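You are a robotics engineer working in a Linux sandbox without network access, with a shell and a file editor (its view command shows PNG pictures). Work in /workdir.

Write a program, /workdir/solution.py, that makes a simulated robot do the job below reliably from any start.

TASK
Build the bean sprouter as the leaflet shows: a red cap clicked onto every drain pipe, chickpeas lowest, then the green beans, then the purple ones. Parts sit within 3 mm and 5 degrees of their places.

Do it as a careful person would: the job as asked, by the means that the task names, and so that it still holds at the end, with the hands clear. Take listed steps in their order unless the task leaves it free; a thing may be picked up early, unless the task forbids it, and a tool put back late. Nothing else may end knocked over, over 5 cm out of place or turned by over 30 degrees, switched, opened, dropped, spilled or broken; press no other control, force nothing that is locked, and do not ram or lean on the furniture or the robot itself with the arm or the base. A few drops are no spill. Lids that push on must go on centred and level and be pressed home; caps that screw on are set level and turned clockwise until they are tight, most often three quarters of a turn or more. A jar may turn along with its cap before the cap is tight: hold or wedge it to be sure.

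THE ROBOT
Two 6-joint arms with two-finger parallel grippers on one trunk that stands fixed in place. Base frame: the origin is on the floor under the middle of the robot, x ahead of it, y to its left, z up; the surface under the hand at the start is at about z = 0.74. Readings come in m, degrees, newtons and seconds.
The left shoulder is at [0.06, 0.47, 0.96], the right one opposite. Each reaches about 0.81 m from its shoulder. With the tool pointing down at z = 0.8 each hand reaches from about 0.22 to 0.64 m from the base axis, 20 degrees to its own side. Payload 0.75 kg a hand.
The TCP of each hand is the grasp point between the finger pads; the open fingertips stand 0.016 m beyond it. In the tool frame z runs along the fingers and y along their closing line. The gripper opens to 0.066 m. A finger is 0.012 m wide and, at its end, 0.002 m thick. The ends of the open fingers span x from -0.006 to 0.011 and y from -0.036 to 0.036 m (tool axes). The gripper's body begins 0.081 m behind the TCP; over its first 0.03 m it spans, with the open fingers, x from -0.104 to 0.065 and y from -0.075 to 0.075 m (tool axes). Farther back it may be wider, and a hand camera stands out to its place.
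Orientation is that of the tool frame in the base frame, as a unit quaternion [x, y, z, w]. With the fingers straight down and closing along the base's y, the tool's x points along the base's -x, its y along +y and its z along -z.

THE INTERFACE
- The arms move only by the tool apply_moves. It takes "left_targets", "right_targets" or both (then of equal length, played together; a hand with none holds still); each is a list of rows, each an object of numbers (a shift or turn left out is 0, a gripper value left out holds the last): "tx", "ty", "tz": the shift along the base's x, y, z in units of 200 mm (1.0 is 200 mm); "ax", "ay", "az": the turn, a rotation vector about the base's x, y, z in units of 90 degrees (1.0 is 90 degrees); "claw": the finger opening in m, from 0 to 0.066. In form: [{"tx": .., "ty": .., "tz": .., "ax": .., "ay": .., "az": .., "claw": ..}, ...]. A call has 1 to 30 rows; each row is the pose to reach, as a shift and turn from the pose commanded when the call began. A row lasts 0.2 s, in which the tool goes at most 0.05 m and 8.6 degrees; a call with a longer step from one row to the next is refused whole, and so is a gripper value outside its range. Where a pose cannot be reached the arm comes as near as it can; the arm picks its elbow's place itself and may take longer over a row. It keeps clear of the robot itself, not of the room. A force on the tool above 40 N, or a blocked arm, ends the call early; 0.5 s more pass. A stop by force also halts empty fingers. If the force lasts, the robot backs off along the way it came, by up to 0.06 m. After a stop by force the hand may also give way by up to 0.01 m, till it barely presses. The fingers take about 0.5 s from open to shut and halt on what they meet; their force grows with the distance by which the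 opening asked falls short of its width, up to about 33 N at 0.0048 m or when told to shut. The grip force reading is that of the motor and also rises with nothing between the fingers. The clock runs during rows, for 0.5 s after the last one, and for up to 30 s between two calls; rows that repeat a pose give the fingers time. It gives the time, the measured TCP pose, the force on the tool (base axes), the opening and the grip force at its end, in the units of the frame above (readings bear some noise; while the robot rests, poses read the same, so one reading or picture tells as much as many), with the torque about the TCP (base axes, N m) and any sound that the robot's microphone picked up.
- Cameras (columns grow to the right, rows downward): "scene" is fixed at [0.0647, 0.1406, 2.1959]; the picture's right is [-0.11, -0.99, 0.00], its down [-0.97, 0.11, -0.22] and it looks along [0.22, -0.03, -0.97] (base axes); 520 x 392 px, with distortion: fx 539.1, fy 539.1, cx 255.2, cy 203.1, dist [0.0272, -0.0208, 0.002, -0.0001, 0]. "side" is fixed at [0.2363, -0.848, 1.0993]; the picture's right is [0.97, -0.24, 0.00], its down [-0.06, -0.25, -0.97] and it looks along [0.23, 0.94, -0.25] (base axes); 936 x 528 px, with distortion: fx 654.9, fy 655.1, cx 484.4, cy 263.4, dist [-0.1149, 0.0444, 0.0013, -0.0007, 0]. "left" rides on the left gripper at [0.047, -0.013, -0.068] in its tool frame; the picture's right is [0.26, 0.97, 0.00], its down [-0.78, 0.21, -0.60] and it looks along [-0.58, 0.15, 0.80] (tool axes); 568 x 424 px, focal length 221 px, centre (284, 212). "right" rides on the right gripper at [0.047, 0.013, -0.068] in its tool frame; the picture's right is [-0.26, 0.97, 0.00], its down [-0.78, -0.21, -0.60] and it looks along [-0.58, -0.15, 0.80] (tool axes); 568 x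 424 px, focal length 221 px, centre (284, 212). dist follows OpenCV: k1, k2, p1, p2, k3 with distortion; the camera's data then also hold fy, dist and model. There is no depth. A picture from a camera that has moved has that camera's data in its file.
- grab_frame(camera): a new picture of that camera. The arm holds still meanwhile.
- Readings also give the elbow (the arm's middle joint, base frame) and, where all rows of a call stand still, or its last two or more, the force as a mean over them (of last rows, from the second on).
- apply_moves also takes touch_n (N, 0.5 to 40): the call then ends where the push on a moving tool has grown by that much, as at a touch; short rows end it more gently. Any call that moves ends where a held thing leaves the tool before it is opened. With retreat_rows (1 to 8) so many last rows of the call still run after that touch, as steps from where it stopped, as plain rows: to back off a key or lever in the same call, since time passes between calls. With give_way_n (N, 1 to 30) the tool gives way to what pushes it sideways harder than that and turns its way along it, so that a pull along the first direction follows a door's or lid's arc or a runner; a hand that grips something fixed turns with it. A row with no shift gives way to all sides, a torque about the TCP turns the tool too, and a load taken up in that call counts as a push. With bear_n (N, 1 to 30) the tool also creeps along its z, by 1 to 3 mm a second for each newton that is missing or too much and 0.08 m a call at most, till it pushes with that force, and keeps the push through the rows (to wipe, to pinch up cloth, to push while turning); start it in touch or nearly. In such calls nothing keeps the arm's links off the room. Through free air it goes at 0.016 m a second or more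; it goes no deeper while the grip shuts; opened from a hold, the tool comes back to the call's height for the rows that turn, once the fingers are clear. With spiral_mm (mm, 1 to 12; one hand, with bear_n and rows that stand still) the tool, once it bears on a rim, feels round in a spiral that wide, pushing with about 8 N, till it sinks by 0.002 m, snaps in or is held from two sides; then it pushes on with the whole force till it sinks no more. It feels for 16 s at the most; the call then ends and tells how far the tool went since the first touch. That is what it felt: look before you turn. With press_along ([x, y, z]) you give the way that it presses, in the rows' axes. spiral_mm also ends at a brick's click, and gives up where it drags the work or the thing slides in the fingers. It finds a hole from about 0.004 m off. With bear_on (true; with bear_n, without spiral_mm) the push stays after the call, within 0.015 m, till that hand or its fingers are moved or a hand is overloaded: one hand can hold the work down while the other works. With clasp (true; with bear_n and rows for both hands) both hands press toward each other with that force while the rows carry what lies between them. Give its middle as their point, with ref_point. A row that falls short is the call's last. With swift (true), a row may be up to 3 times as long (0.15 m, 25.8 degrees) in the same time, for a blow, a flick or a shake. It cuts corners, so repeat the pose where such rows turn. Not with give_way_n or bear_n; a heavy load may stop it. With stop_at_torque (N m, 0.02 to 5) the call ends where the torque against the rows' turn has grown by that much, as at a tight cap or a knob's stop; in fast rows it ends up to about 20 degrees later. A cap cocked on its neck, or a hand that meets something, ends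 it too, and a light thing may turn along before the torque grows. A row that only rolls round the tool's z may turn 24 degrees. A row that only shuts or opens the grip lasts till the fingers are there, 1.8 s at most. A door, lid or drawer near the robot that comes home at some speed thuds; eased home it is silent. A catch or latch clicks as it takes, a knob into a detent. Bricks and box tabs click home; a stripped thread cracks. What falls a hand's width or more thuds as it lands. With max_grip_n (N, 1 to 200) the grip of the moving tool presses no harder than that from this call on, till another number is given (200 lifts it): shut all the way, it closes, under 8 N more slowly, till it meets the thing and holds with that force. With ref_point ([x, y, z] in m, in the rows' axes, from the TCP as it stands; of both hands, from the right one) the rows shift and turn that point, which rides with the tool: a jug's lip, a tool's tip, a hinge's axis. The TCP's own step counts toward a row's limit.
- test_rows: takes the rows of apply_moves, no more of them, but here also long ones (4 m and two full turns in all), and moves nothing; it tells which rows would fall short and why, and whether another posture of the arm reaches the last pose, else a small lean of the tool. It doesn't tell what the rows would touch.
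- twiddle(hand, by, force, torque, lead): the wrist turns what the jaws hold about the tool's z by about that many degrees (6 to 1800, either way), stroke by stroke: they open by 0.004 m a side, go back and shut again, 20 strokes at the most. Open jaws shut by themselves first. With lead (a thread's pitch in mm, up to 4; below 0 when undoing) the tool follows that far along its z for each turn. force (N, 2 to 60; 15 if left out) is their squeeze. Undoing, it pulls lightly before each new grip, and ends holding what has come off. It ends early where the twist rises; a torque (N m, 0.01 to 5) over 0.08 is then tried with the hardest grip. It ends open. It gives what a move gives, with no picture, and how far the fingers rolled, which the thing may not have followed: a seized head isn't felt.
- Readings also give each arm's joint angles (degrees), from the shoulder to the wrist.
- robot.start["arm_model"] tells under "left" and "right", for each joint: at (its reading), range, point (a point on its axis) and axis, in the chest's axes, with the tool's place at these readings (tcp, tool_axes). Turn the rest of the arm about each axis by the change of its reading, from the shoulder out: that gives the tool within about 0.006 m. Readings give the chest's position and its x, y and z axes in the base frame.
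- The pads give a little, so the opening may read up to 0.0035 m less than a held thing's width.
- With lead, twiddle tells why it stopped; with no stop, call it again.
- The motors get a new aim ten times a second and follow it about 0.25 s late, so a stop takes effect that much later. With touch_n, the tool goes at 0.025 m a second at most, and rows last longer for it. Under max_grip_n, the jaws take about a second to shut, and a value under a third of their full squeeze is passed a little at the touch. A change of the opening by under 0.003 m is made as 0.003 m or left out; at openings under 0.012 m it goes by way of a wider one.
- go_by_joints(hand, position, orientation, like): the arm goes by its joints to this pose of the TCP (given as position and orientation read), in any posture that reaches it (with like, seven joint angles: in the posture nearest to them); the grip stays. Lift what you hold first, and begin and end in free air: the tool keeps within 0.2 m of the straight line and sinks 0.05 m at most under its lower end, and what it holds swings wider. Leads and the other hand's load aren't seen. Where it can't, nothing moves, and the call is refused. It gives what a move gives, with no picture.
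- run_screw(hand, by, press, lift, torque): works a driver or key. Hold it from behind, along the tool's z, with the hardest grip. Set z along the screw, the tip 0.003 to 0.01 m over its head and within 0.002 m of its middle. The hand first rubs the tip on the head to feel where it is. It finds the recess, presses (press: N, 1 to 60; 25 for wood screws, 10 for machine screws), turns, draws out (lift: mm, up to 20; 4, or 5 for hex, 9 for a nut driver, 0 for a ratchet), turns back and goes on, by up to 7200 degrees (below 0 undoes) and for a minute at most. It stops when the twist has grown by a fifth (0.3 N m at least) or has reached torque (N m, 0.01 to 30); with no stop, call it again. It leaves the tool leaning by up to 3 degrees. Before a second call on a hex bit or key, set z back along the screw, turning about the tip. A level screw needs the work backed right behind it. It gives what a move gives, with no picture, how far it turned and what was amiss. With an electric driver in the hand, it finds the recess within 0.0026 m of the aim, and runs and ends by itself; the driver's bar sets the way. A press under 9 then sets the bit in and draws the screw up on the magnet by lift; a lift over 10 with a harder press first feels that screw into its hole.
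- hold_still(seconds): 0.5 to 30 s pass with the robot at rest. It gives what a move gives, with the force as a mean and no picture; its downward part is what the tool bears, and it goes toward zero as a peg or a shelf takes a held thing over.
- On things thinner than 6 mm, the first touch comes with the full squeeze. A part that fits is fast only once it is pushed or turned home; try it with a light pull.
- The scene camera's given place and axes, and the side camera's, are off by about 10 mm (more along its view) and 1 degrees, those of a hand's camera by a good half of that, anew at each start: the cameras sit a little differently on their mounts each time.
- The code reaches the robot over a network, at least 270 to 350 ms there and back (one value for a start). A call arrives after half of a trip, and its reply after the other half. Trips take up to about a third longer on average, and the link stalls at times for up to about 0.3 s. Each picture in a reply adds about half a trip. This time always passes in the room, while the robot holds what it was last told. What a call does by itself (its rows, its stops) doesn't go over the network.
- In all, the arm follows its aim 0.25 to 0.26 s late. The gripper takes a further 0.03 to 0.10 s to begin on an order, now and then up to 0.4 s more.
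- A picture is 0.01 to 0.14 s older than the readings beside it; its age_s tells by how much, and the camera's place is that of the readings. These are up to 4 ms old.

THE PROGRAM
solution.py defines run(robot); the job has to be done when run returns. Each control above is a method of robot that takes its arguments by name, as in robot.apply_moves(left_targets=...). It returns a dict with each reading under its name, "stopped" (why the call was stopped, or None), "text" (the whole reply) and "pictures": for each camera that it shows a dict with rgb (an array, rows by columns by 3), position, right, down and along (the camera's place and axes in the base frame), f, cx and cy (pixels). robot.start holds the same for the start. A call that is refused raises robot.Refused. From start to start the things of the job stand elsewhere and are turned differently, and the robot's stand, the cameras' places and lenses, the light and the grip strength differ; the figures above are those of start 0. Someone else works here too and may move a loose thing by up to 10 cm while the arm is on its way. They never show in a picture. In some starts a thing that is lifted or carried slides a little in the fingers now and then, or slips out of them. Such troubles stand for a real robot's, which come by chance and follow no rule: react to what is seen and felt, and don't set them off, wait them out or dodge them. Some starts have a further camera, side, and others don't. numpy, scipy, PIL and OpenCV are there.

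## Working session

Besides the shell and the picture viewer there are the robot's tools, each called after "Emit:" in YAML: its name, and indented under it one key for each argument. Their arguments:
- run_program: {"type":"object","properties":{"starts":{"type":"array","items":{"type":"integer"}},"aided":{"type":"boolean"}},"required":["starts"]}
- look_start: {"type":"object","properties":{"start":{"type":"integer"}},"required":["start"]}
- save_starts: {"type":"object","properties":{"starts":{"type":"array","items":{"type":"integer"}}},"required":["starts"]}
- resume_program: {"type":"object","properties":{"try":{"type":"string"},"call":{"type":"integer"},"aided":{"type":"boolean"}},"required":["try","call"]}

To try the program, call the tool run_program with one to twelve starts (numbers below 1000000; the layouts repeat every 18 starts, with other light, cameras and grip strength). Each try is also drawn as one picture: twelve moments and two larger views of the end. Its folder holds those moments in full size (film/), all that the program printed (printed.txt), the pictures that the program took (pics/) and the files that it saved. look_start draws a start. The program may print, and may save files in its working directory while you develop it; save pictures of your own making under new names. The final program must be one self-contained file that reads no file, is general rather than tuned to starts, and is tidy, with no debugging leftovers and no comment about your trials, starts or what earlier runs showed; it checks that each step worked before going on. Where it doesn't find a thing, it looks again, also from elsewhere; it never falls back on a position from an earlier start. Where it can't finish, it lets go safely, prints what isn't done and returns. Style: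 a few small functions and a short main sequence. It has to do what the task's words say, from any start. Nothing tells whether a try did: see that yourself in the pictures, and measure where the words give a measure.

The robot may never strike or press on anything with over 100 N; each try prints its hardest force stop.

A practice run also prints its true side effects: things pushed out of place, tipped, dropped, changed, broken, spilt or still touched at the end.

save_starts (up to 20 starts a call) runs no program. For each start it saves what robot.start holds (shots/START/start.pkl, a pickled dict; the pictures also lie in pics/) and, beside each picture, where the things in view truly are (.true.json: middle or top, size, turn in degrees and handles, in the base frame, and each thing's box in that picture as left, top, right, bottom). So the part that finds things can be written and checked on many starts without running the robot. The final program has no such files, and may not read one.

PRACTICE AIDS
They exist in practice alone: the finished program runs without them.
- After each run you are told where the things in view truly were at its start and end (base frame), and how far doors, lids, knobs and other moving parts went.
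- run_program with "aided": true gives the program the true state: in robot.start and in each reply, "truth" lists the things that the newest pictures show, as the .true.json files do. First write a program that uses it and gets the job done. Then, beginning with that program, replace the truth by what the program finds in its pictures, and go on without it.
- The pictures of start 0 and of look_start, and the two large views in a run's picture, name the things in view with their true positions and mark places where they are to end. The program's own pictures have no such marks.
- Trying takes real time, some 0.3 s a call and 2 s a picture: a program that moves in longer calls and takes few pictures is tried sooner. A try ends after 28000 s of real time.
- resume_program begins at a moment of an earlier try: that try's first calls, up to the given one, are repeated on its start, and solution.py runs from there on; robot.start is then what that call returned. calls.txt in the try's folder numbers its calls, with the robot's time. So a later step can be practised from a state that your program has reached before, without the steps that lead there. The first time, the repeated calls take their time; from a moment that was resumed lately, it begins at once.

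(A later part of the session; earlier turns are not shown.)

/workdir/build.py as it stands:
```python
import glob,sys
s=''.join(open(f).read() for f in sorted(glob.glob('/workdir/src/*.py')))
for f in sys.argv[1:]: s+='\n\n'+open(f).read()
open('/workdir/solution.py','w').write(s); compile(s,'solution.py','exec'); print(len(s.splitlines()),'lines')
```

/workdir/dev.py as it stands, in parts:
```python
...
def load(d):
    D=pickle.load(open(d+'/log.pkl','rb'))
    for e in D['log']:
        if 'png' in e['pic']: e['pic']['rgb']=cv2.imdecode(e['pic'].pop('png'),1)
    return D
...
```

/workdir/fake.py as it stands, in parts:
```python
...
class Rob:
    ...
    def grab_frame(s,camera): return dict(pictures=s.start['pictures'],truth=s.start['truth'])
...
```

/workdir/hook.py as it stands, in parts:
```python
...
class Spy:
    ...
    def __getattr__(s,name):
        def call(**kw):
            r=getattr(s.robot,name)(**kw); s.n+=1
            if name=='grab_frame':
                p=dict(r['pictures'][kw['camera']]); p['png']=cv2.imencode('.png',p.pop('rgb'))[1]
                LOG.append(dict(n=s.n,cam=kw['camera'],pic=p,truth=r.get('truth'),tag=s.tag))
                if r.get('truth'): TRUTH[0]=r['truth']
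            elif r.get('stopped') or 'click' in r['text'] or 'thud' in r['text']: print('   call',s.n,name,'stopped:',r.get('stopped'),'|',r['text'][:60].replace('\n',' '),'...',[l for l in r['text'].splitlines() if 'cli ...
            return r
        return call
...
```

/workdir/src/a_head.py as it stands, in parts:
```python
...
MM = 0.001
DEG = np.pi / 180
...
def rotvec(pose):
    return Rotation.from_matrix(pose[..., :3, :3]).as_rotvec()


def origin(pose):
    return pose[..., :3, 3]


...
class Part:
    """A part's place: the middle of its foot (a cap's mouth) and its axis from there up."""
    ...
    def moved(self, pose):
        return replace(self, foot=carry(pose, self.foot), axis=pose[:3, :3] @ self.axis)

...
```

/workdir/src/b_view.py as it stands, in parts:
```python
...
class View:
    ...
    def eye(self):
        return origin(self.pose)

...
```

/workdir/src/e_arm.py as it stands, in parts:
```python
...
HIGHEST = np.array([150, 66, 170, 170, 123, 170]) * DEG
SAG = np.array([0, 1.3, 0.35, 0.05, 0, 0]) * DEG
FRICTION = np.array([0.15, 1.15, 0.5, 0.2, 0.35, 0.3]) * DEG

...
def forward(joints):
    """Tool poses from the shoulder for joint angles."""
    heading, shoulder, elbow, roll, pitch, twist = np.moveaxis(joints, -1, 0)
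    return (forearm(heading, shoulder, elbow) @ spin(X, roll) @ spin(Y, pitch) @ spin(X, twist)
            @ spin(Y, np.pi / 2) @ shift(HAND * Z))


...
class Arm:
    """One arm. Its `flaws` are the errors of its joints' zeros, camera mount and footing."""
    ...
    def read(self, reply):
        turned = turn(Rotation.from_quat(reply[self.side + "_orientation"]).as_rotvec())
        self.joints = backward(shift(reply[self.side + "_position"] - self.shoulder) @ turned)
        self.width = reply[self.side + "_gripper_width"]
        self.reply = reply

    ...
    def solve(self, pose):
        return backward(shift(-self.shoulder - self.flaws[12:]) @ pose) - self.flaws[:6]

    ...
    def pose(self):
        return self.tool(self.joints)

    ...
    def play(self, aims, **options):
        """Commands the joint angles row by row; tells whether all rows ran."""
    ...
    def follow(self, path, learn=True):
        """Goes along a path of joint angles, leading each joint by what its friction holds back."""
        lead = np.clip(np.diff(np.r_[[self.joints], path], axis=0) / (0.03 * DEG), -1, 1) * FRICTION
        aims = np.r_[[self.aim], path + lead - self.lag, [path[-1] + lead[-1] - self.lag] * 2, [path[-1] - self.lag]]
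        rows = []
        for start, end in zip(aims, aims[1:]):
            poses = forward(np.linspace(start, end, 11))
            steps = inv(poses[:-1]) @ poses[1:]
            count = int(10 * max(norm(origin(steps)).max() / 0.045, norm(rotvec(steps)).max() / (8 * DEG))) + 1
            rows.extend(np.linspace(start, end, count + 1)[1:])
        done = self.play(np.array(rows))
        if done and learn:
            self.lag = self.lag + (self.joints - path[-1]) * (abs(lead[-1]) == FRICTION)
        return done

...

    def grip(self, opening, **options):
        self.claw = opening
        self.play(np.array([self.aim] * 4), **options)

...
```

```bash
cd /workdir; cat $(ls -d runs/*start0 | tail -1)/printed.txt | head -48
```

```text
   call 3 apply_moves stopped: stopped in row 4 (right hand): the force on the tool passed its limit at 46 N (the readings are from after the stop) (hand on the other arm); the commanded pose is now the measured one | t: 7.4 left_position: [0.3146, 0.0377, 0.9201] left_orientat ... []
step 1 [-3.78 -0.61 -0.32 -0.09 -0.09  4.09] [-25.4 -22.3  20.1] [59.4, 29.9, 0.0, 73.8, 0.2, 73.7, -3.6]
step -1 [-0.7  -0.68 -0.35 -0.31  0.42  0.6 ] [-4.  -7.1 20.8] [56.4, 29.8, 0.0, 73.8, 0.3, 74.2, 0.1]
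step 1 [-0.59 -0.28  0.91 -0.01 -0.57  0.63] [-4.  -3.6 10.9] [56.2, 30.2, 0.0, 75.0, 0.1, 73.2, 0.0]
step -1 [-0.78 -0.35  0.39 -0.2  -0.6   0.49] [-4.4 -7.1 14.2] [56.4, 30.1, 0.0, 74.6, 0.3, 73.1, 0.1]
step 1 [-0.56 -0.34  0.61  0.05 -0.58  0.64] [-2.8 -4.6 12.9] [56.2, 30.2, 0.0, 74.6, 0.0, 73.3, -0.1]
step -1 [-0.73 -0.3  -0.14 -0.31 -0.17  0.72] [-3.8 -7.9 16.5] [56.4, 30.2, 0.0, 74.0, 0.3, 73.6, 0.0]
step 1 [-0.39  0.14  0.35 -0.08 -0.33  1.11] [-1.9 -4.  10.1] [56.1, 30.6, 0.0, 74.5, 0.1, 73.5, -0.5]
step -1 [-0.83  0.08 -0.02 -0.14 -0.46  0.17] [-4.  -8.2 12.6] [56.5, 30.5, 0.0, 74.2, 0.2, 73.3, 0.4]
ramp 1 [-0.4  -0.01  0.5   0.03 -0.28  0.91] [-2.1 -3.2 10.6] [56.1, 30.5, 0.0, 74.5, 0.0, 73.6, -0.3]
ramp -1 [-0.81 -0.23  0.26 -0.15 -0.43  0.55] [-4.5 -7.1 13.8] [56.5, 30.3, 0.0, 74.3, 0.2, 73.5, 0.0]
ramp 1 [-0.49 -0.14  0.58 -0.02 -0.39  0.99] [-2.8 -3.8 11.3] [56.2, 30.3, 0.0, 74.7, 0.0, 73.4, -0.3]
ramp -1 [-0.51 -0.21 -0.32 -0.26  0.07  0.52] [-2.1 -6.7 16.6] [56.2, 30.3, 0.0, 73.8, 0.3, 73.9, 0.1]
ramp 1 [-0.52 -0.17  0.55  0.04 -0.42  0.59] [-2.7 -4.1 11.8] [56.2, 30.3, 0.0, 74.7, 0.0, 73.3, 0.1]
ramp -1 [-0.77 -0.24 -0.37 -0.08 -0.16  0.21] [-2.9 -8.5 17.1] [56.4, 30.3, 0.0, 73.7, 0.2, 73.7, 0.3]
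ramp 1 [-0.49 -0.03  0.14  0.03  0.1   1.13] [-2.5 -4.  12.6] [56.2, 30.4, 0.0, 74.3, 0.0, 73.8, -0.5]
ramp -1 [-0.68 -0.33 -0.34 -0.25 -0.04  0.76] [-3.  -8.  17.8] [56.4, 30.2, 0.0, 73.7, 0.3, 73.9, 0.0]
long 1 [-0.5  -0.24  0.6   0.04 -0.4   0.81] [-2.7 -3.8 12.1] [56.2, 30.2, 0.0, 74.7, 0.0, 73.4, -0.1]
long -1 [-0.88 -0.32 -0.51 -0.14  0.17  0.37] [-4.1 -8.8 18.5] [56.5, 30.1, 0.0, 73.6, 0.2, 74.0, 0.2]
long 1 [-0.54  0.04  0.29  0.09 -0.21  0.66] [-2.5 -4.4 11.3] [56.2, 30.5, 0.0, 74.4, 0.0, 73.6, -0.1]
long -1 [-0.47 -0.2  -0.42 -0.32  0.    0.83] [-1.6 -7.2 17. ] [56.2, 30.2, 0.0, 73.8, 0.3, 73.7, -0.2]
long 1 [-0.29 -0.18  0.3  -0.01 -0.57  0.93] [-0.2 -4.5 13.2] [56.0, 30.3, 0.0, 74.4, 0.0, 73.2, -0.3]
long -1 [-0.52 -0.24 -0.88 -0.25  0.16  0.87] [-0.8 -8.7 19.8] [56.2, 30.2, 0.0, 73.2, 0.3, 74.0, -0.3]
long 1 [-0.25  0.37 -0.14 -0.08 -0.07  1.09] [-0.2 -4.4 10.6] [55.9, 30.9, 0.0, 73.9, 0.1, 73.8, -0.4]
long -1 [-0.63 -0.32 -0.26 -0.31 -0.04  0.77] [-3.  -7.5 17.2] [56.3, 30.1, 0.0, 73.9, 0.3, 73.7, -0.1]
step 1 [-1.21 -1.3   1.3   0.16  0.26  0.15] [-5.  -4.7 10.4] [23.6, 3.7, 0.0, 126.9, -0.1, 48.1, 2.2]
step -1 [-1.15 -2.8   0.62 -0.06  0.63  0.01] [ 0.2 -7.3 21.4] [23.7, 2.2, 0.0, 126.4, 0.0, 48.3, 2.5]
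step 1 [-1.02 -1.9   1.24  0.18  0.33  0.09] [-3.5 -4.2 13.9] [23.5, 3.1, 0.0, 126.9, -0.1, 48.0, 2.4]
step -1 [-1.21 -2.84  0.75 -0.02  0.43 -0.19] [ 0.  -7.4 21.1] [23.7, 2.1, 0.0, 126.4, 0.1, 48.2, 2.6]
step 1 [-0.98 -2.21  1.26  0.09  0.37  0.44] [-3.3 -4.3 15.5] [23.5, 2.8, 0.0, 126.9, 0.0, 48.1, 2.0]
step -1 [-1.45 -2.36  0.52  0.01  0.65 -0.33] [-0.5 -8.6 19.4] [23.9, 2.6, 0.0, 126.2, 0.1, 48.4, 2.7]
step 1 [-1.32 -1.7   1.14  0.28  0.48 -0.38] [-4.2 -5.4 13.2] [23.7, 3.3, 0.0, 126.8, -0.2, 48.2, 2.7]
step -1 [-1.5  -2.78  0.64 -0.07  0.71 -0.22] [-1.  -8.9 21.2] [24.0, 2.2, 0.0, 126.3, 0.1, 48.4, 2.7]
ramp 1 [-1.   -2.04  1.28  0.07  0.3   0.08] [-3.5 -4.4 14.5] [23.5, 3.0, 0.0, 126.9, 0.1, 48.1, 2.2]
ramp -1 [-1.27 -2.64  0.31  0.1   0.81 -0.1 ] [ 1.2 -8.  21.8] [23.8, 2.3, 0.0, 126.0, 0.0, 48.5, 2.5]
ramp 1 [-1.08 -2.12  1.44  0.15  0.48  0.05] [-5.  -4.  14.3] [23.6, 2.9, 0.0, 127.1, -0.2, 48.2, 2.5]
ramp -1 [-1.44 -2.8   0.47  0.08  0.92 -0.36] [-0.3 -8.4 22. ] [23.9, 2.1, 0.0, 126.2, -0.1, 48.6, 2.8]
ramp 1 [-1.17 -1.88  1.31  0.15  0.35  0.33] [-4.4 -4.8 13.5] [23.6, 3.0, 0.0, 127.1, -0.1, 48.0, 2.1]
ramp -1 [-1.29 -2.48  0.22  0.18  0.99 -0.28] [ 1.  -7.8 21.3] [23.7, 2.5, 0.0, 125.9, 0.0, 48.8, 2.5]
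ramp 1 [-1.37 -1.99  1.19  0.01  0.57 -0.14] [-4.7 -6.2 14.6] [23.8, 3.0, 0.0, 126.8, 0.0, 48.3, 2.6]
ramp -1 [-1.41 -2.59  0.12  0.04  1.17 -0.42] [ 0.8 -8.8 22.3] [23.9, 2.4, 0.0, 125.8, 0.0, 48.9, 2.8]
long 1 [-1.3  -2.07  1.27  0.34  0.5  -0.04] [-4.4 -5.  14.7] [23.8, 2.9, 0.0, 126.9, -0.3, 48.2, 2.5]
long -1 [-1.45 -2.9   0.39 -0.23  1.05  0.07] [-0.4 -9.3 22.9] [24.0, 2.1, 0.0, 126.1, 0.2, 48.8, 2.5]
long 1 [-1.23 -2.3   1.23  0.23  0.64 -0.14] [-4.2 -5.  16.1] [23.6, 2.7, 0.0, 126.9, -0.1, 48.4, 2.4]
long -1 [-1.5  -2.93  0.65 -0.    0.62 -0.26] [-0.5 -8.9 22. ] [24.0, 2.1, 0.0, 126.3, 0.1, 48.3, 2.7]
long 1 [-0.98 -1.67  1.03  0.14  0.42  0.52] [-2.8 -4.4 13.5] [23.4, 3.3, 0.0, 126.7, -0.1, 48.2, 1.8]
long -1 [-1.02 -2.89  0.8  -0.16  0.29  0.34] [ 0.5 -6.9 21.2] [23.5, 2.1, 0.0, 126.4, 0.2, 48.0, 2.1]
long 1 [-0.96 -1.71  1.04 -0.    0.43  0.17] [-2.9 -4.6 13.7] [23.4, 3.3, 0.0, 126.8, 0.1, 48.1, 2.2]
```

```bash
cd /workdir
python3 - <<'EOF'
s=open('src/e_arm.py').read()
s=s.replace("FRICTION = np.array([0.15, 1.15, 0.5, 0.2, 0.35, 0.3]) * DEG","FRICTION = np.array([0.1, 0.95, 0.33, 0.1, 0.2, 0.15]) * DEG\nSTIFFNESS = np.array([5.5, 5.5, 5.5, 2.4, 2.4, 2.4]) / DEG")
s=s.replace("SAG = np.array([0, 1.3, 0.35, 0.05, 0, 0])","SAG = np.array([0, 1.2, 0.3, 0.05, 0, 0])")
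s=s.replace("self.lag = self.lag + (self.joints","self.lag = self.lag + 0.5 * (self.joints")
s=s.replace('''    def grip(self''','''    def press(self, goal, force):
        """Pushes straight down at a pose with about this force, then lets up."""
        joints = self.solve(goal)
        levers = (forward(joints + 1e-6 * np.eye(6)) - forward(joints))[:, 2, 3] / 1e-6
        lead = -levers * force / STIFFNESS - np.clip(levers / 0.05, -1, 1) * FRICTION
        aims = joints - self.lag + np.outer([0.3, 0.5, 0.7, 0.85, 1, 1, 1, 0.5, 0], lead)
        return self.play(aims)

    def grip(self''')
open('src/e_arm.py','w').write(s)
s=open('hook.py').read()
s=s.replace("elif r.get('stopped') or 'click' in r['text'] or 'thud' in r['text']: print('   call',s.n,name,'stopped:',r.get('stopped'),'|',r['text'][:60].replace('\\n',' '),'...',[l for l in r['text'].splitlines() if 'click' in l or 'thud' in l])",
"""else:
                odd=[l for l in r['text'].splitlines() if not l.startswith(('t:','left_','right_','chest','left joints','right joints','stops so far'))]; keys=[(k,r[k]) for k in r if k not in s.start and 'mean' not in k]
                if r.get('stopped') or odd or keys: print('   call',s.n,name,'stopped:',r.get('stopped'),odd,keys)""")
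open('hook.py','w').write(s)
EOF
cat > x4.py <<'EOF'
def run(robot):
    D=pickle.load(open('/workdir/runs/010_start0/log.pkl','rb')); r=robot.start; robot=Spy(robot); robot.start=D['start']
    L=Arm(robot,'left'); L.flaws=D['log'][-2]['flaws']; L.read(r); m=[m for m in D['moves'] if m['n']==124][0]; L.lag=m['lag']; L.aim=m['path'][-1]-L.lag; L.claw=0
    L.held=Part(**D['extra']['state']['held']); g=L.pose; print(r.keys())
    for f in (10,20,30,40):
        joints=L.solve(g); levers=(forward(joints+1e-6*np.eye(6))-forward(joints))[:,2,3]/1e-6; lead=-levers*f/STIFFNESS-np.clip(levers/.05,-1,1)*FRICTION
        ok=L.play(joints-L.lag+np.outer([.3,.5,.7,.85,1,1,1],lead)); report(L,g,f); print((L.joints-L.aim-L.lag)/DEG, L.reply['left_moment'])
        L.play(np.array([joints-L.lag]*3)); report(L,g,'off')
        print([(t['name'][-4:],t['centre'],t['tilt']) for t in robot.grab_frame(camera='left')['truth'] if abs(t['centre'][1]-.063)<.02])
        if not ok: break
def report(arm,goal,tag=''):
    h=arm.held.moved(arm.pose); print('  ',tag,arm.robot.n,'res',(origin(arm.pose)-origin(goal))/MM,rotvec(arm.pose@inv(goal))/DEG,'foot z %.1f'%(h.foot[2]/MM),'F',arm.reply[arm.side+'_force'],arm.reply.get(arm.side+'_mean force'),arm.width)
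EOF
python3 build.py hook.py x4.py; sed -n 120,128p runs/010_start0/calls.txt
```

```text
893 lines
120 221.0 s apply_moves
121 222.8 s apply_moves
122 224.4 s apply_moves
123 226.4 s apply_moves
124 228.4 s apply_moves
125 228.7 s grab_frame
126 230.8 s apply_moves
127 233.2 s apply_moves
128 235.2 s apply_moves
```

Emit:
resume_program:
  try: "runs/010_start0"
  call: 124
  aided: true

```text
start 0: the program crashed; ended at 243 s after 11 calls; force stops 0; side effects: sp cap1 is still touched; picture: runs/012_start0/film.png
truly, at the start (base frame, m): sprouter base middle [0.481, 0.062, 0.762], turned -106.0 degrees; sprouter tier middle [0.608, 0.437, 0.774], turned -146.0 degrees; chickpea sieve middle [0.557, -0.108, 0.766], turned -90.0 degrees; sprouter tier middle [0.543, 0.249, 0.774], turned -99.0 degrees; mung bean sieve middle [0.599, -0.272, 0.766], turned -14.0 degrees; sprouter tier middle [0.422, 0.414, 0.774], turned -99.0 degrees; adzuki bean sieve middle [0.412, -0.108, 0.766], turned -90.0 degrees; water tank middle [0.399, 0.271, 0.774], turned -99.0 degrees; sprouter lid middle [0.431, -0.287, 0.77], turned -4.0 degrees; siphon cap middle [0.311, 0.32, 0.761], turned -179.0 degrees; siphon cap middle [0.299, 0.262, 0.761], turned -117.0 degrees; siphon cap middle [0.337, -0.159, 0.761], turned -139.0 degrees; siphon cap middle [0.258, -0.159, 0.749], turned 179.0 degrees; dark bamboo board middle [0.457, -0.18, 0.75], turned -90.0 degrees; light bamboo board middle [0.455, 0.335, 0.75], turned -99.0 degrees
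truly, at the end (base frame, m): sprouter base middle [0.344, 0.063, 0.762], turned -114.0 degrees; sprouter tier middle [0.608, 0.437, 0.774], turned -146.0 degrees; chickpea sieve middle [0.557, -0.108, 0.766], turned -90.0 degrees; sprouter tier middle [0.543, 0.249, 0.774], turned -99.0 degrees; mung bean sieve middle [0.599, -0.272, 0.766], turned -14.0 degrees; sprouter tier middle [0.344, 0.064, 0.801], turned -146.0 degrees; adzuki bean sieve middle [0.412, -0.108, 0.766], turned -90.0 degrees; water tank middle [0.399, 0.271, 0.774], turned -99.0 degrees; sprouter lid middle [0.431, -0.287, 0.77], turned -4.0 degrees; siphon cap middle [0.311, 0.316, 0.761], turned -86.0 degrees; siphon cap middle [0.344, 0.064, 0.795], turned -39.0 degrees; siphon cap middle [0.337, -0.159, 0.761], turned -139.0 degrees; siphon cap middle [0.258, -0.159, 0.749], turned 179.0 degrees; dark bamboo board middle [0.457, -0.18, 0.75], turned -90.0 degrees; light bamboo board middle [0.455, 0.335, 0.75], turned -99.0 degrees; sprouter leaflet middle [0.774, 0.079, 0.873], turned -90.0 degrees
 ['heard: snap'] [("left joints allow a turn about the tool's z of", [30.0, -310.0]), ('heard', 'snap')]
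   20 4 res [ 0.18 -0.89 -1.01] [ 0.12 -0.01 -0.01] foot z 780.8 F [3.5, -3.8, 17.9] [2.01, -2.47, 17.34] 0.0168
[-0.07 -2.46 -1.63  0.14  0.17 -0.11] [0.14, 0.02, -0.01]
   call 5 apply_moves stopped: None [] [("left joints allow a turn about the tool's z of", [30.0, -310.0])]
   off 5 res [-0.02 -1.19 -1.01] [ 0.11 -0.01 -0.12] foot z 780.8 F [-0.3, 2.4, -0.4] [-0.95, 1.8, 1.14] 0.0168
[('base', [0.345, 0.063, 0.762], 0), ('tier', [0.345, 0.062, 0.801], 0), (' cap', [0.345, 0.062, 0.795], 0), ('flet', [0.774, 0.079, 0.873], 0)]
   call 7 apply_moves stopped: None [] [("left joints allow a turn about the tool's z of", [30.0, -310.0])]
   30 7 res [-0.37 -0.76 -2.12] [-0.   -0.12 -0.09] foot z 779.7 F [4.6, -6.2, 18.8] [5.48, -6.82, 20.06] 0.0168
[-0.12 -3.43 -1.74  0.19 -0.28 -0.07] [0.06, -0.03, 0.02]
   call 8 apply_moves stopped: None [] [("left joints allow a turn about the tool's z of", [30.0, -310.0])]
   off 8 res [-0.68 -0.96 -2.32] [-0.   -0.12 -0.09] foot z 779.5 F [1.5, -0.9, 1.8] [0.37, -1.27, 1.91] 0.0168
[('base', [0.345, 0.063, 0.762], 0), ('tier', [0.345, 0.062, 0.801], 0), (' cap', [0.345, 0.062, 0.795], 0), ('flet', [0.774, 0.079, 0.873], 0)]
   call 10 apply_moves stopped: None [] [("left joints allow a turn about the tool's z of", [30.0, -310.0])]
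   40 10 res [-3.35  1.99 -8.73] [ 0.52  0.37 -0.4 ] foot z 773.1 F [5.2, -8.8, 20.1] [5.05, -7.76, 20.56] 0.0157
[-0.18 -3.93 -1.53  0.09 -0.64  0.25] [0.11, -0.02, -0.03]
Traceback (most recent call last):
  File "solution.py", line 889, in run
    L.play(np.array([joints-L.lag]*3)); report(L,g,'off')
    ~~~~~~^^^^^^^^^^^^^^^^^^^^^^^^^^^^
  File "solution.py", line 529, in play
    self.read(self.robot.apply_moves(**{self.side + "_targets": targets}, **options))
              ~~~~~~~~~~~~~~~~~~~~~~^^^^^^^^^^^^^^^^^^^^^^^^^^^^^^^^^^^^^^^^^^^^^^^^
  File "solution.py", line 854, in call
    r=getattr(s.robot,name)(**kw); s.n+=1
Refused: row 1 steps farther than a row can; nothing moved
```

```bash
cd /workdir; cat runs/012_start0/printed.txt | cut -c1-220 | head -14
cat src/e_arm.py | sed -n 52,160p
```

```text
dict_keys(['stopped', 'text', 't', 'left_position', 'left_orientation', 'left_force', 'left_moment', 'left_gripper_width', 'left_gripper_force', 'left_joint angles', 'left_elbow', 'right_position', 'right_orientation', '
   call 1 apply_moves stopped: None [] [("left joints allow a turn about the tool's z of", [30.0, -310.0])]
   10 1 res [-0.03  0.13  0.16] [ 0.11 -0.12 -0.  ] foot z 782.0 F [-1.1, 2.8, 10.4] [-0.75, 1.93, 10.32] 0.0168
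[-0.06 -1.88 -0.79  0.22  0.04 -0.15] [0.01, -0.07, 0.01]
   call 2 apply_moves stopped: None [] [("left joints allow a turn about the tool's z of", [30.0, -310.0])]
   off 2 res [ 0.12 -1.38  2.78] [ 0.1  -0.1  -0.04] foot z 784.6 F [-3.1, 5.3, -0.1] [-2.92, 4.82, -0.58] 0.0168
[('base', [0.344, 0.063, 0.762], 0), ('tier', [0.345, 0.061, 0.802], 1), (' cap', [0.346, 0.061, 0.799], 2), ('flet', [0.774, 0.079, 0.873], 0)]
   call 4 apply_moves stopped: None ['heard: snap'] [("left joints allow a turn about the tool's z of", [30.0, -310.0]), ('heard', 'snap')]
   20 4 res [ 0.18 -0.89 -1.01] [ 0.12 -0.01 -0.01] foot z 780.8 F [3.5, -3.8, 17.9] [2.01, -2.47, 17.34] 0.0168
[-0.07 -2.46 -1.63  0.14  0.17 -0.11] [0.14, 0.02, -0.01]
   call 5 apply_moves stopped: None [] [("left joints allow a turn about the tool's z of", [30.0, -310.0])]
   off 5 res [-0.02 -1.19 -1.01] [ 0.11 -0.01 -0.12] foot z 780.8 F [-0.3, 2.4, -0.4] [-0.95, 1.8, 1.14] 0.0168
[('base', [0.345, 0.063, 0.762], 0), ('tier', [0.345, 0.062, 0.801], 0), (' cap', [0.345, 0.062, 0.795], 0), ('flet', [0.774, 0.079, 0.873], 0)]
   call 7 apply_moves stopped: None [] [("left joints allow a turn about the tool's z of", [30.0, -310.0])]
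    """One arm. Its `flaws` are the errors of its joints' zeros, camera mount and footing."""

    def __init__(self, robot, side):
        self.robot, self.side = robot, side
        self.sign = 1 if side == "left" else -1
        self.shoulder = np.round(robot.start["chest position"], 3) + robot.start["arm_model"][side]["point"][1]
        self.flaws, self.lag = np.zeros(15), SAG.copy()
        self.claw, self.held, self.parked, self.doubt = OPEN, None, False, 0.035
        self.read(robot.start)
        self.aim = self.joints.copy()
        picture = robot.start["pictures"][side]
        self.mount = inv(shift(self.shoulder) @ forward(self.joints)) @ camera_pose(picture)
        self.views = [View(picture, self.camera(self.joints))] * 2

    def read(self, reply):
        turned = turn(Rotation.from_quat(reply[self.side + "_orientation"]).as_rotvec())
        self.joints = backward(shift(reply[self.side + "_position"] - self.shoulder) @ turned)
        self.width = reply[self.side + "_gripper_width"]
        self.reply = reply

    def tool(self, joints, flaws=None):
        flaws = self.flaws if flaws is None else flaws
        return shift(self.shoulder + flaws[12:]) @ forward(joints + flaws[:6])

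    def lens(self, flaws):
        return shift(flaws[6:9]) @ self.mount @ turn(flaws[9:12])

    def camera(self, joints, flaws=None):
        return self.tool(joints, flaws) @ self.lens(self.flaws if flaws is None else flaws)

    def solve(self, pose):
        return backward(shift(-self.shoulder - self.flaws[12:]) @ pose) - self.flaws[:6]

    @property
    def pose(self):
        return self.tool(self.joints)

    def look(self):
        picture = self.robot.grab_frame(camera=self.side)["pictures"][self.side]
        view = View(picture, self.camera(self.joints), self.joints)
        if self.held or self.claw == OPEN:
            self.views[bool(self.held)] = view
        return view

    def play(self, aims, **options):
        """Commands the joint angles row by row; tells whether all rows ran."""
        for first in range(0, len(aims), 22):
            start, poses = forward(self.aim), forward(aims[first:first + 22])
            rows = np.c_[(origin(poses) - origin(start)) / 0.2, rotvec(poses @ inv(start)) / (90 * DEG)]
            targets = [dict(zip(("tx", "ty", "tz", "ax", "ay", "az"), row), claw=float(self.claw)) for row in rows.tolist()]
            self.read(self.robot.apply_moves(**{self.side + "_targets": targets}, **options))
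            self.parked = False
            if self.reply["stopped"]:
                self.aim = self.joints.copy()
                return False
            self.aim = aims[first:first + 22][-1]
        return True

    def follow(self, path, learn=True):
        """Goes along a path of joint angles, leading each joint by what its friction holds back."""
        lead = np.clip(np.diff(np.r_[[self.joints], path], axis=0) / (0.03 * DEG), -1, 1) * FRICTION
        aims = np.r_[[self.aim], path + lead - self.lag, [path[-1] + lead[-1] - self.lag] * 2, [path[-1] - self.lag]]
        rows = []
        for start, end in zip(aims, aims[1:]):
            poses = forward(np.linspace(start, end, 11))
            steps = inv(poses[:-1]) @ poses[1:]
            count = int(10 * max(norm(origin(steps)).max() / 0.045, norm(rotvec(steps)).max() / (8 * DEG))) + 1
            rows.extend(np.linspace(start, end, count + 1)[1:])
        done = self.play(np.array(rows))
        if done and learn:
            self.lag = self.lag + 0.5 * (self.joints - path[-1]) * (abs(lead[-1]) == FRICTION)
        return done

    def slide(self, goal, step=0.012, learn=True):
        """Goes straight to a pose; tells whether nothing stopped it."""
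        way = inv(self.pose) @ goal
        count = int(max(norm(origin(way)) / step, norm(rotvec(way)) / (5 * DEG))) + 1
        path = self.solve(between(self.pose, goal, count))
        if slack(path).min() < min(slack(self.joints), 0) - 3 * DEG:
            raise Failed("the way is out of reach")
        return self.follow(path, learn)

    def settle(self, goal, within=0.5 * MM):
        """Corrects the tool's pose until it rests at the goal."""
        for _ in range(6):
            if not self.slide(goal):
                raise Failed("the hand met something")
            miss = inv(goal) @ self.pose
            if norm(origin(miss)) < within and norm(rotvec(miss)) < within / 0.06:
                return

    def press(self, goal, force):
        """Pushes straight down at a pose with about this force, then lets up."""
        joints = self.solve(goal)
        levers = (forward(joints + 1e-6 * np.eye(6)) - forward(joints))[:, 2, 3] / 1e-6
        lead = -levers * force / STIFFNESS - np.clip(levers / 0.05, -1, 1) * FRICTION
        aims = joints - self.lag + np.outer([0.3, 0.5, 0.7, 0.85, 1, 1, 1, 0.5, 0], lead)
        return self.play(aims)

    def grip(self, opening, **options):
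        self.claw = opening
        self.play(np.array([self.aim] * 4), **options)

    def park(self):
        """Swings the empty hand back over the robot, out of the scene camera's view."""
        pose = shift([-0.04, -0.27 * self.sign, 0.09]) @ spin(Z, -95 * DEG * self.sign) @ spin(Y, np.pi)
        joints = backward(pose)
        like = np.insert(joints * [-self.sign, 1, 1, -self.sign, 1, -self.sign], 2, 0) / DEG
        self.read(self.robot.go_by_joints(
```

```bash
cd /workdir && ls -la . src runs && wc -l src/*.py
```

```text
.:
total 57004
drwxr-xr-x  8 agent agent     4096 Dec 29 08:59 .
drwxr-xr-x 22 root  root      4096 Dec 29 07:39 ..
-rw-r--r--  1 agent agent     2498 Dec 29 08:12 ba.py
-rw-r--r--  1 agent agent 58135651 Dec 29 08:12 ba0.pkl
-rw-r--r--  1 agent agent     1787 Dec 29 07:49 base.py
-rw-r--r--  1 agent agent      249 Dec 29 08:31 build.py
-rw-r--r--  1 agent agent     1246 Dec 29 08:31 dev.py
-rw-r--r--  1 agent agent     1184 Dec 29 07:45 exp1.py
-rw-r--r--  1 agent agent     1120 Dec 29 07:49 exp2.py
-rw-r--r--  1 agent agent     1211 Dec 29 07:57 exp3.py
-rw-r--r--  1 agent agent     1610 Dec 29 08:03 exp4.py
-rw-r--r--  1 agent agent     1335 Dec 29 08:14 exp5.py
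-rw-r--r--  1 agent agent     1364 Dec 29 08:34 fake.py
-rw-r--r--  1 agent agent      908 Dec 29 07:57 fric.py
-rw-r--r--  1 agent agent     2472 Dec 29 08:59 hook.py
-rw-r--r--  1 agent agent     1275 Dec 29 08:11 hull.py
-rw-r--r--  1 agent agent     3271 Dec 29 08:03 kin.py
-rw-r--r--  1 agent agent     2228 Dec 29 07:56 kinfit.py
-rw-r--r--  1 agent agent     1082 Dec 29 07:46 mont.py
drwxr-xr-x  2 agent agent     4096 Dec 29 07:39 pics
-rw-r--r--  1 agent agent      715 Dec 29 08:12 prof2.py
-rw-r--r--  1 agent agent     2377 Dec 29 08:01 profile_rz.py
drwxr-xr-x 15 agent agent     4096 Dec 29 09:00 runs
-rw-r--r--  1 agent agent     4434 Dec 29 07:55 runs_003_start0.cam
-rw-r--r--  1 agent agent     4431 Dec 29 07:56 runs_003_start6.cam
drwxr-xr-x 38 agent agent     4096 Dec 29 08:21 shots
-rw-r--r--  1 agent agent      479 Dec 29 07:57 showrec.py
-rw-r--r--  1 agent agent    40920 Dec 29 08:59 solution.py
drwxr-xr-x  2 agent agent     4096 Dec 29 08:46 src
drwxr-xr-x  3 agent agent     4096 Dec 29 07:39 start0
-rw-r--r--  1 agent agent      998 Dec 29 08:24 t1.py
-rw-r--r--  1 agent agent      923 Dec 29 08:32 t2.py
-rw-r--r--  1 agent agent      575 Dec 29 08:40 t3.py
-rw-r--r--  1 agent agent     1053 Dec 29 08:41 t4.py
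-rw-r--r--  1 agent agent      627 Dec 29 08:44 t5.py
-rw-r--r--  1 agent agent      350 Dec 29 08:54 t6.py
-rw-r--r--  1 agent agent      220 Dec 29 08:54 t7.py
-rw-r--r--  1 agent agent     4639 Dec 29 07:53 truecam.py
drwxr-xr-x  2 agent agent     4096 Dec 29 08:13 v
-rw-r--r--  1 agent agent     2789 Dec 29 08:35 x1.py
-rw-r--r--  1 agent agent     4808 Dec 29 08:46 x2.py
-rw-r--r--  1 agent agent      610 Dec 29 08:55 x3.py
-rw-r--r--  1 agent agent     1197 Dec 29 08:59 x4.py

runs:
total 60
drwxr-xr-x 15 agent agent 4096 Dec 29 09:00 .
drwxr-xr-x  8 agent agent 4096 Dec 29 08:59 ..
drwxr-xr-x  4 agent agent 4096 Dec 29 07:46 002_start0
drwxr-xr-x  4 agent agent 4096 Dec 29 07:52 003_start0
drwxr-xr-x  4 agent agent 4096 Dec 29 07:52 003_start6
drwxr-xr-x  4 agent agent 4096 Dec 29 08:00 004_start0
drwxr-xr-x  4 agent agent 4096 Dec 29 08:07 005_start0
drwxr-xr-x  4 agent agent 4096 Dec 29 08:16 006_start0
drwxr-xr-x  4 agent agent 4096 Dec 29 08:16 006_start8
drwxr-xr-x  4 agent agent 4096 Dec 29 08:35 008_start0
drwxr-xr-x  4 agent agent 4096 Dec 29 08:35 008_start10
drwxr-xr-x  4 agent agent 4096 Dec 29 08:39 009_start0
drwxr-xr-x  4 agent agent 4096 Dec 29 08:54 010_start0
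drwxr-xr-x  4 agent agent 4096 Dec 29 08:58 011_start0
drwxr-xr-x  4 agent agent 4096 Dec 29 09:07 012_start0

src:
total 52
drwxr-xr-x 2 agent agent 4096 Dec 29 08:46 .
drwxr-xr-x 8 agent agent 4096 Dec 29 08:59 ..
-rw-r--r-- 1 agent agent 5698 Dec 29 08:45 a_head.py
-rw-r--r-- 1 agent agent 8030 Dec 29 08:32 b_view.py
-rw-r--r-- 1 agent agent 4476 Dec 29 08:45 c_cap.py
-rw-r--r-- 1 agent agent 7855 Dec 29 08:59 e_arm.py
-rw-r--r-- 1 agent agent 7399 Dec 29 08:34 f_plan.py
-rw-r--r-- 1 agent agent 3789 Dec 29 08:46 g_hand.py
  175 src/a_head.py
  167 src/b_view.py
   85 src/c_cap.py
  163 src/e_arm.py
  152 src/f_plan.py
   94 src/g_hand.py
  836 total
```

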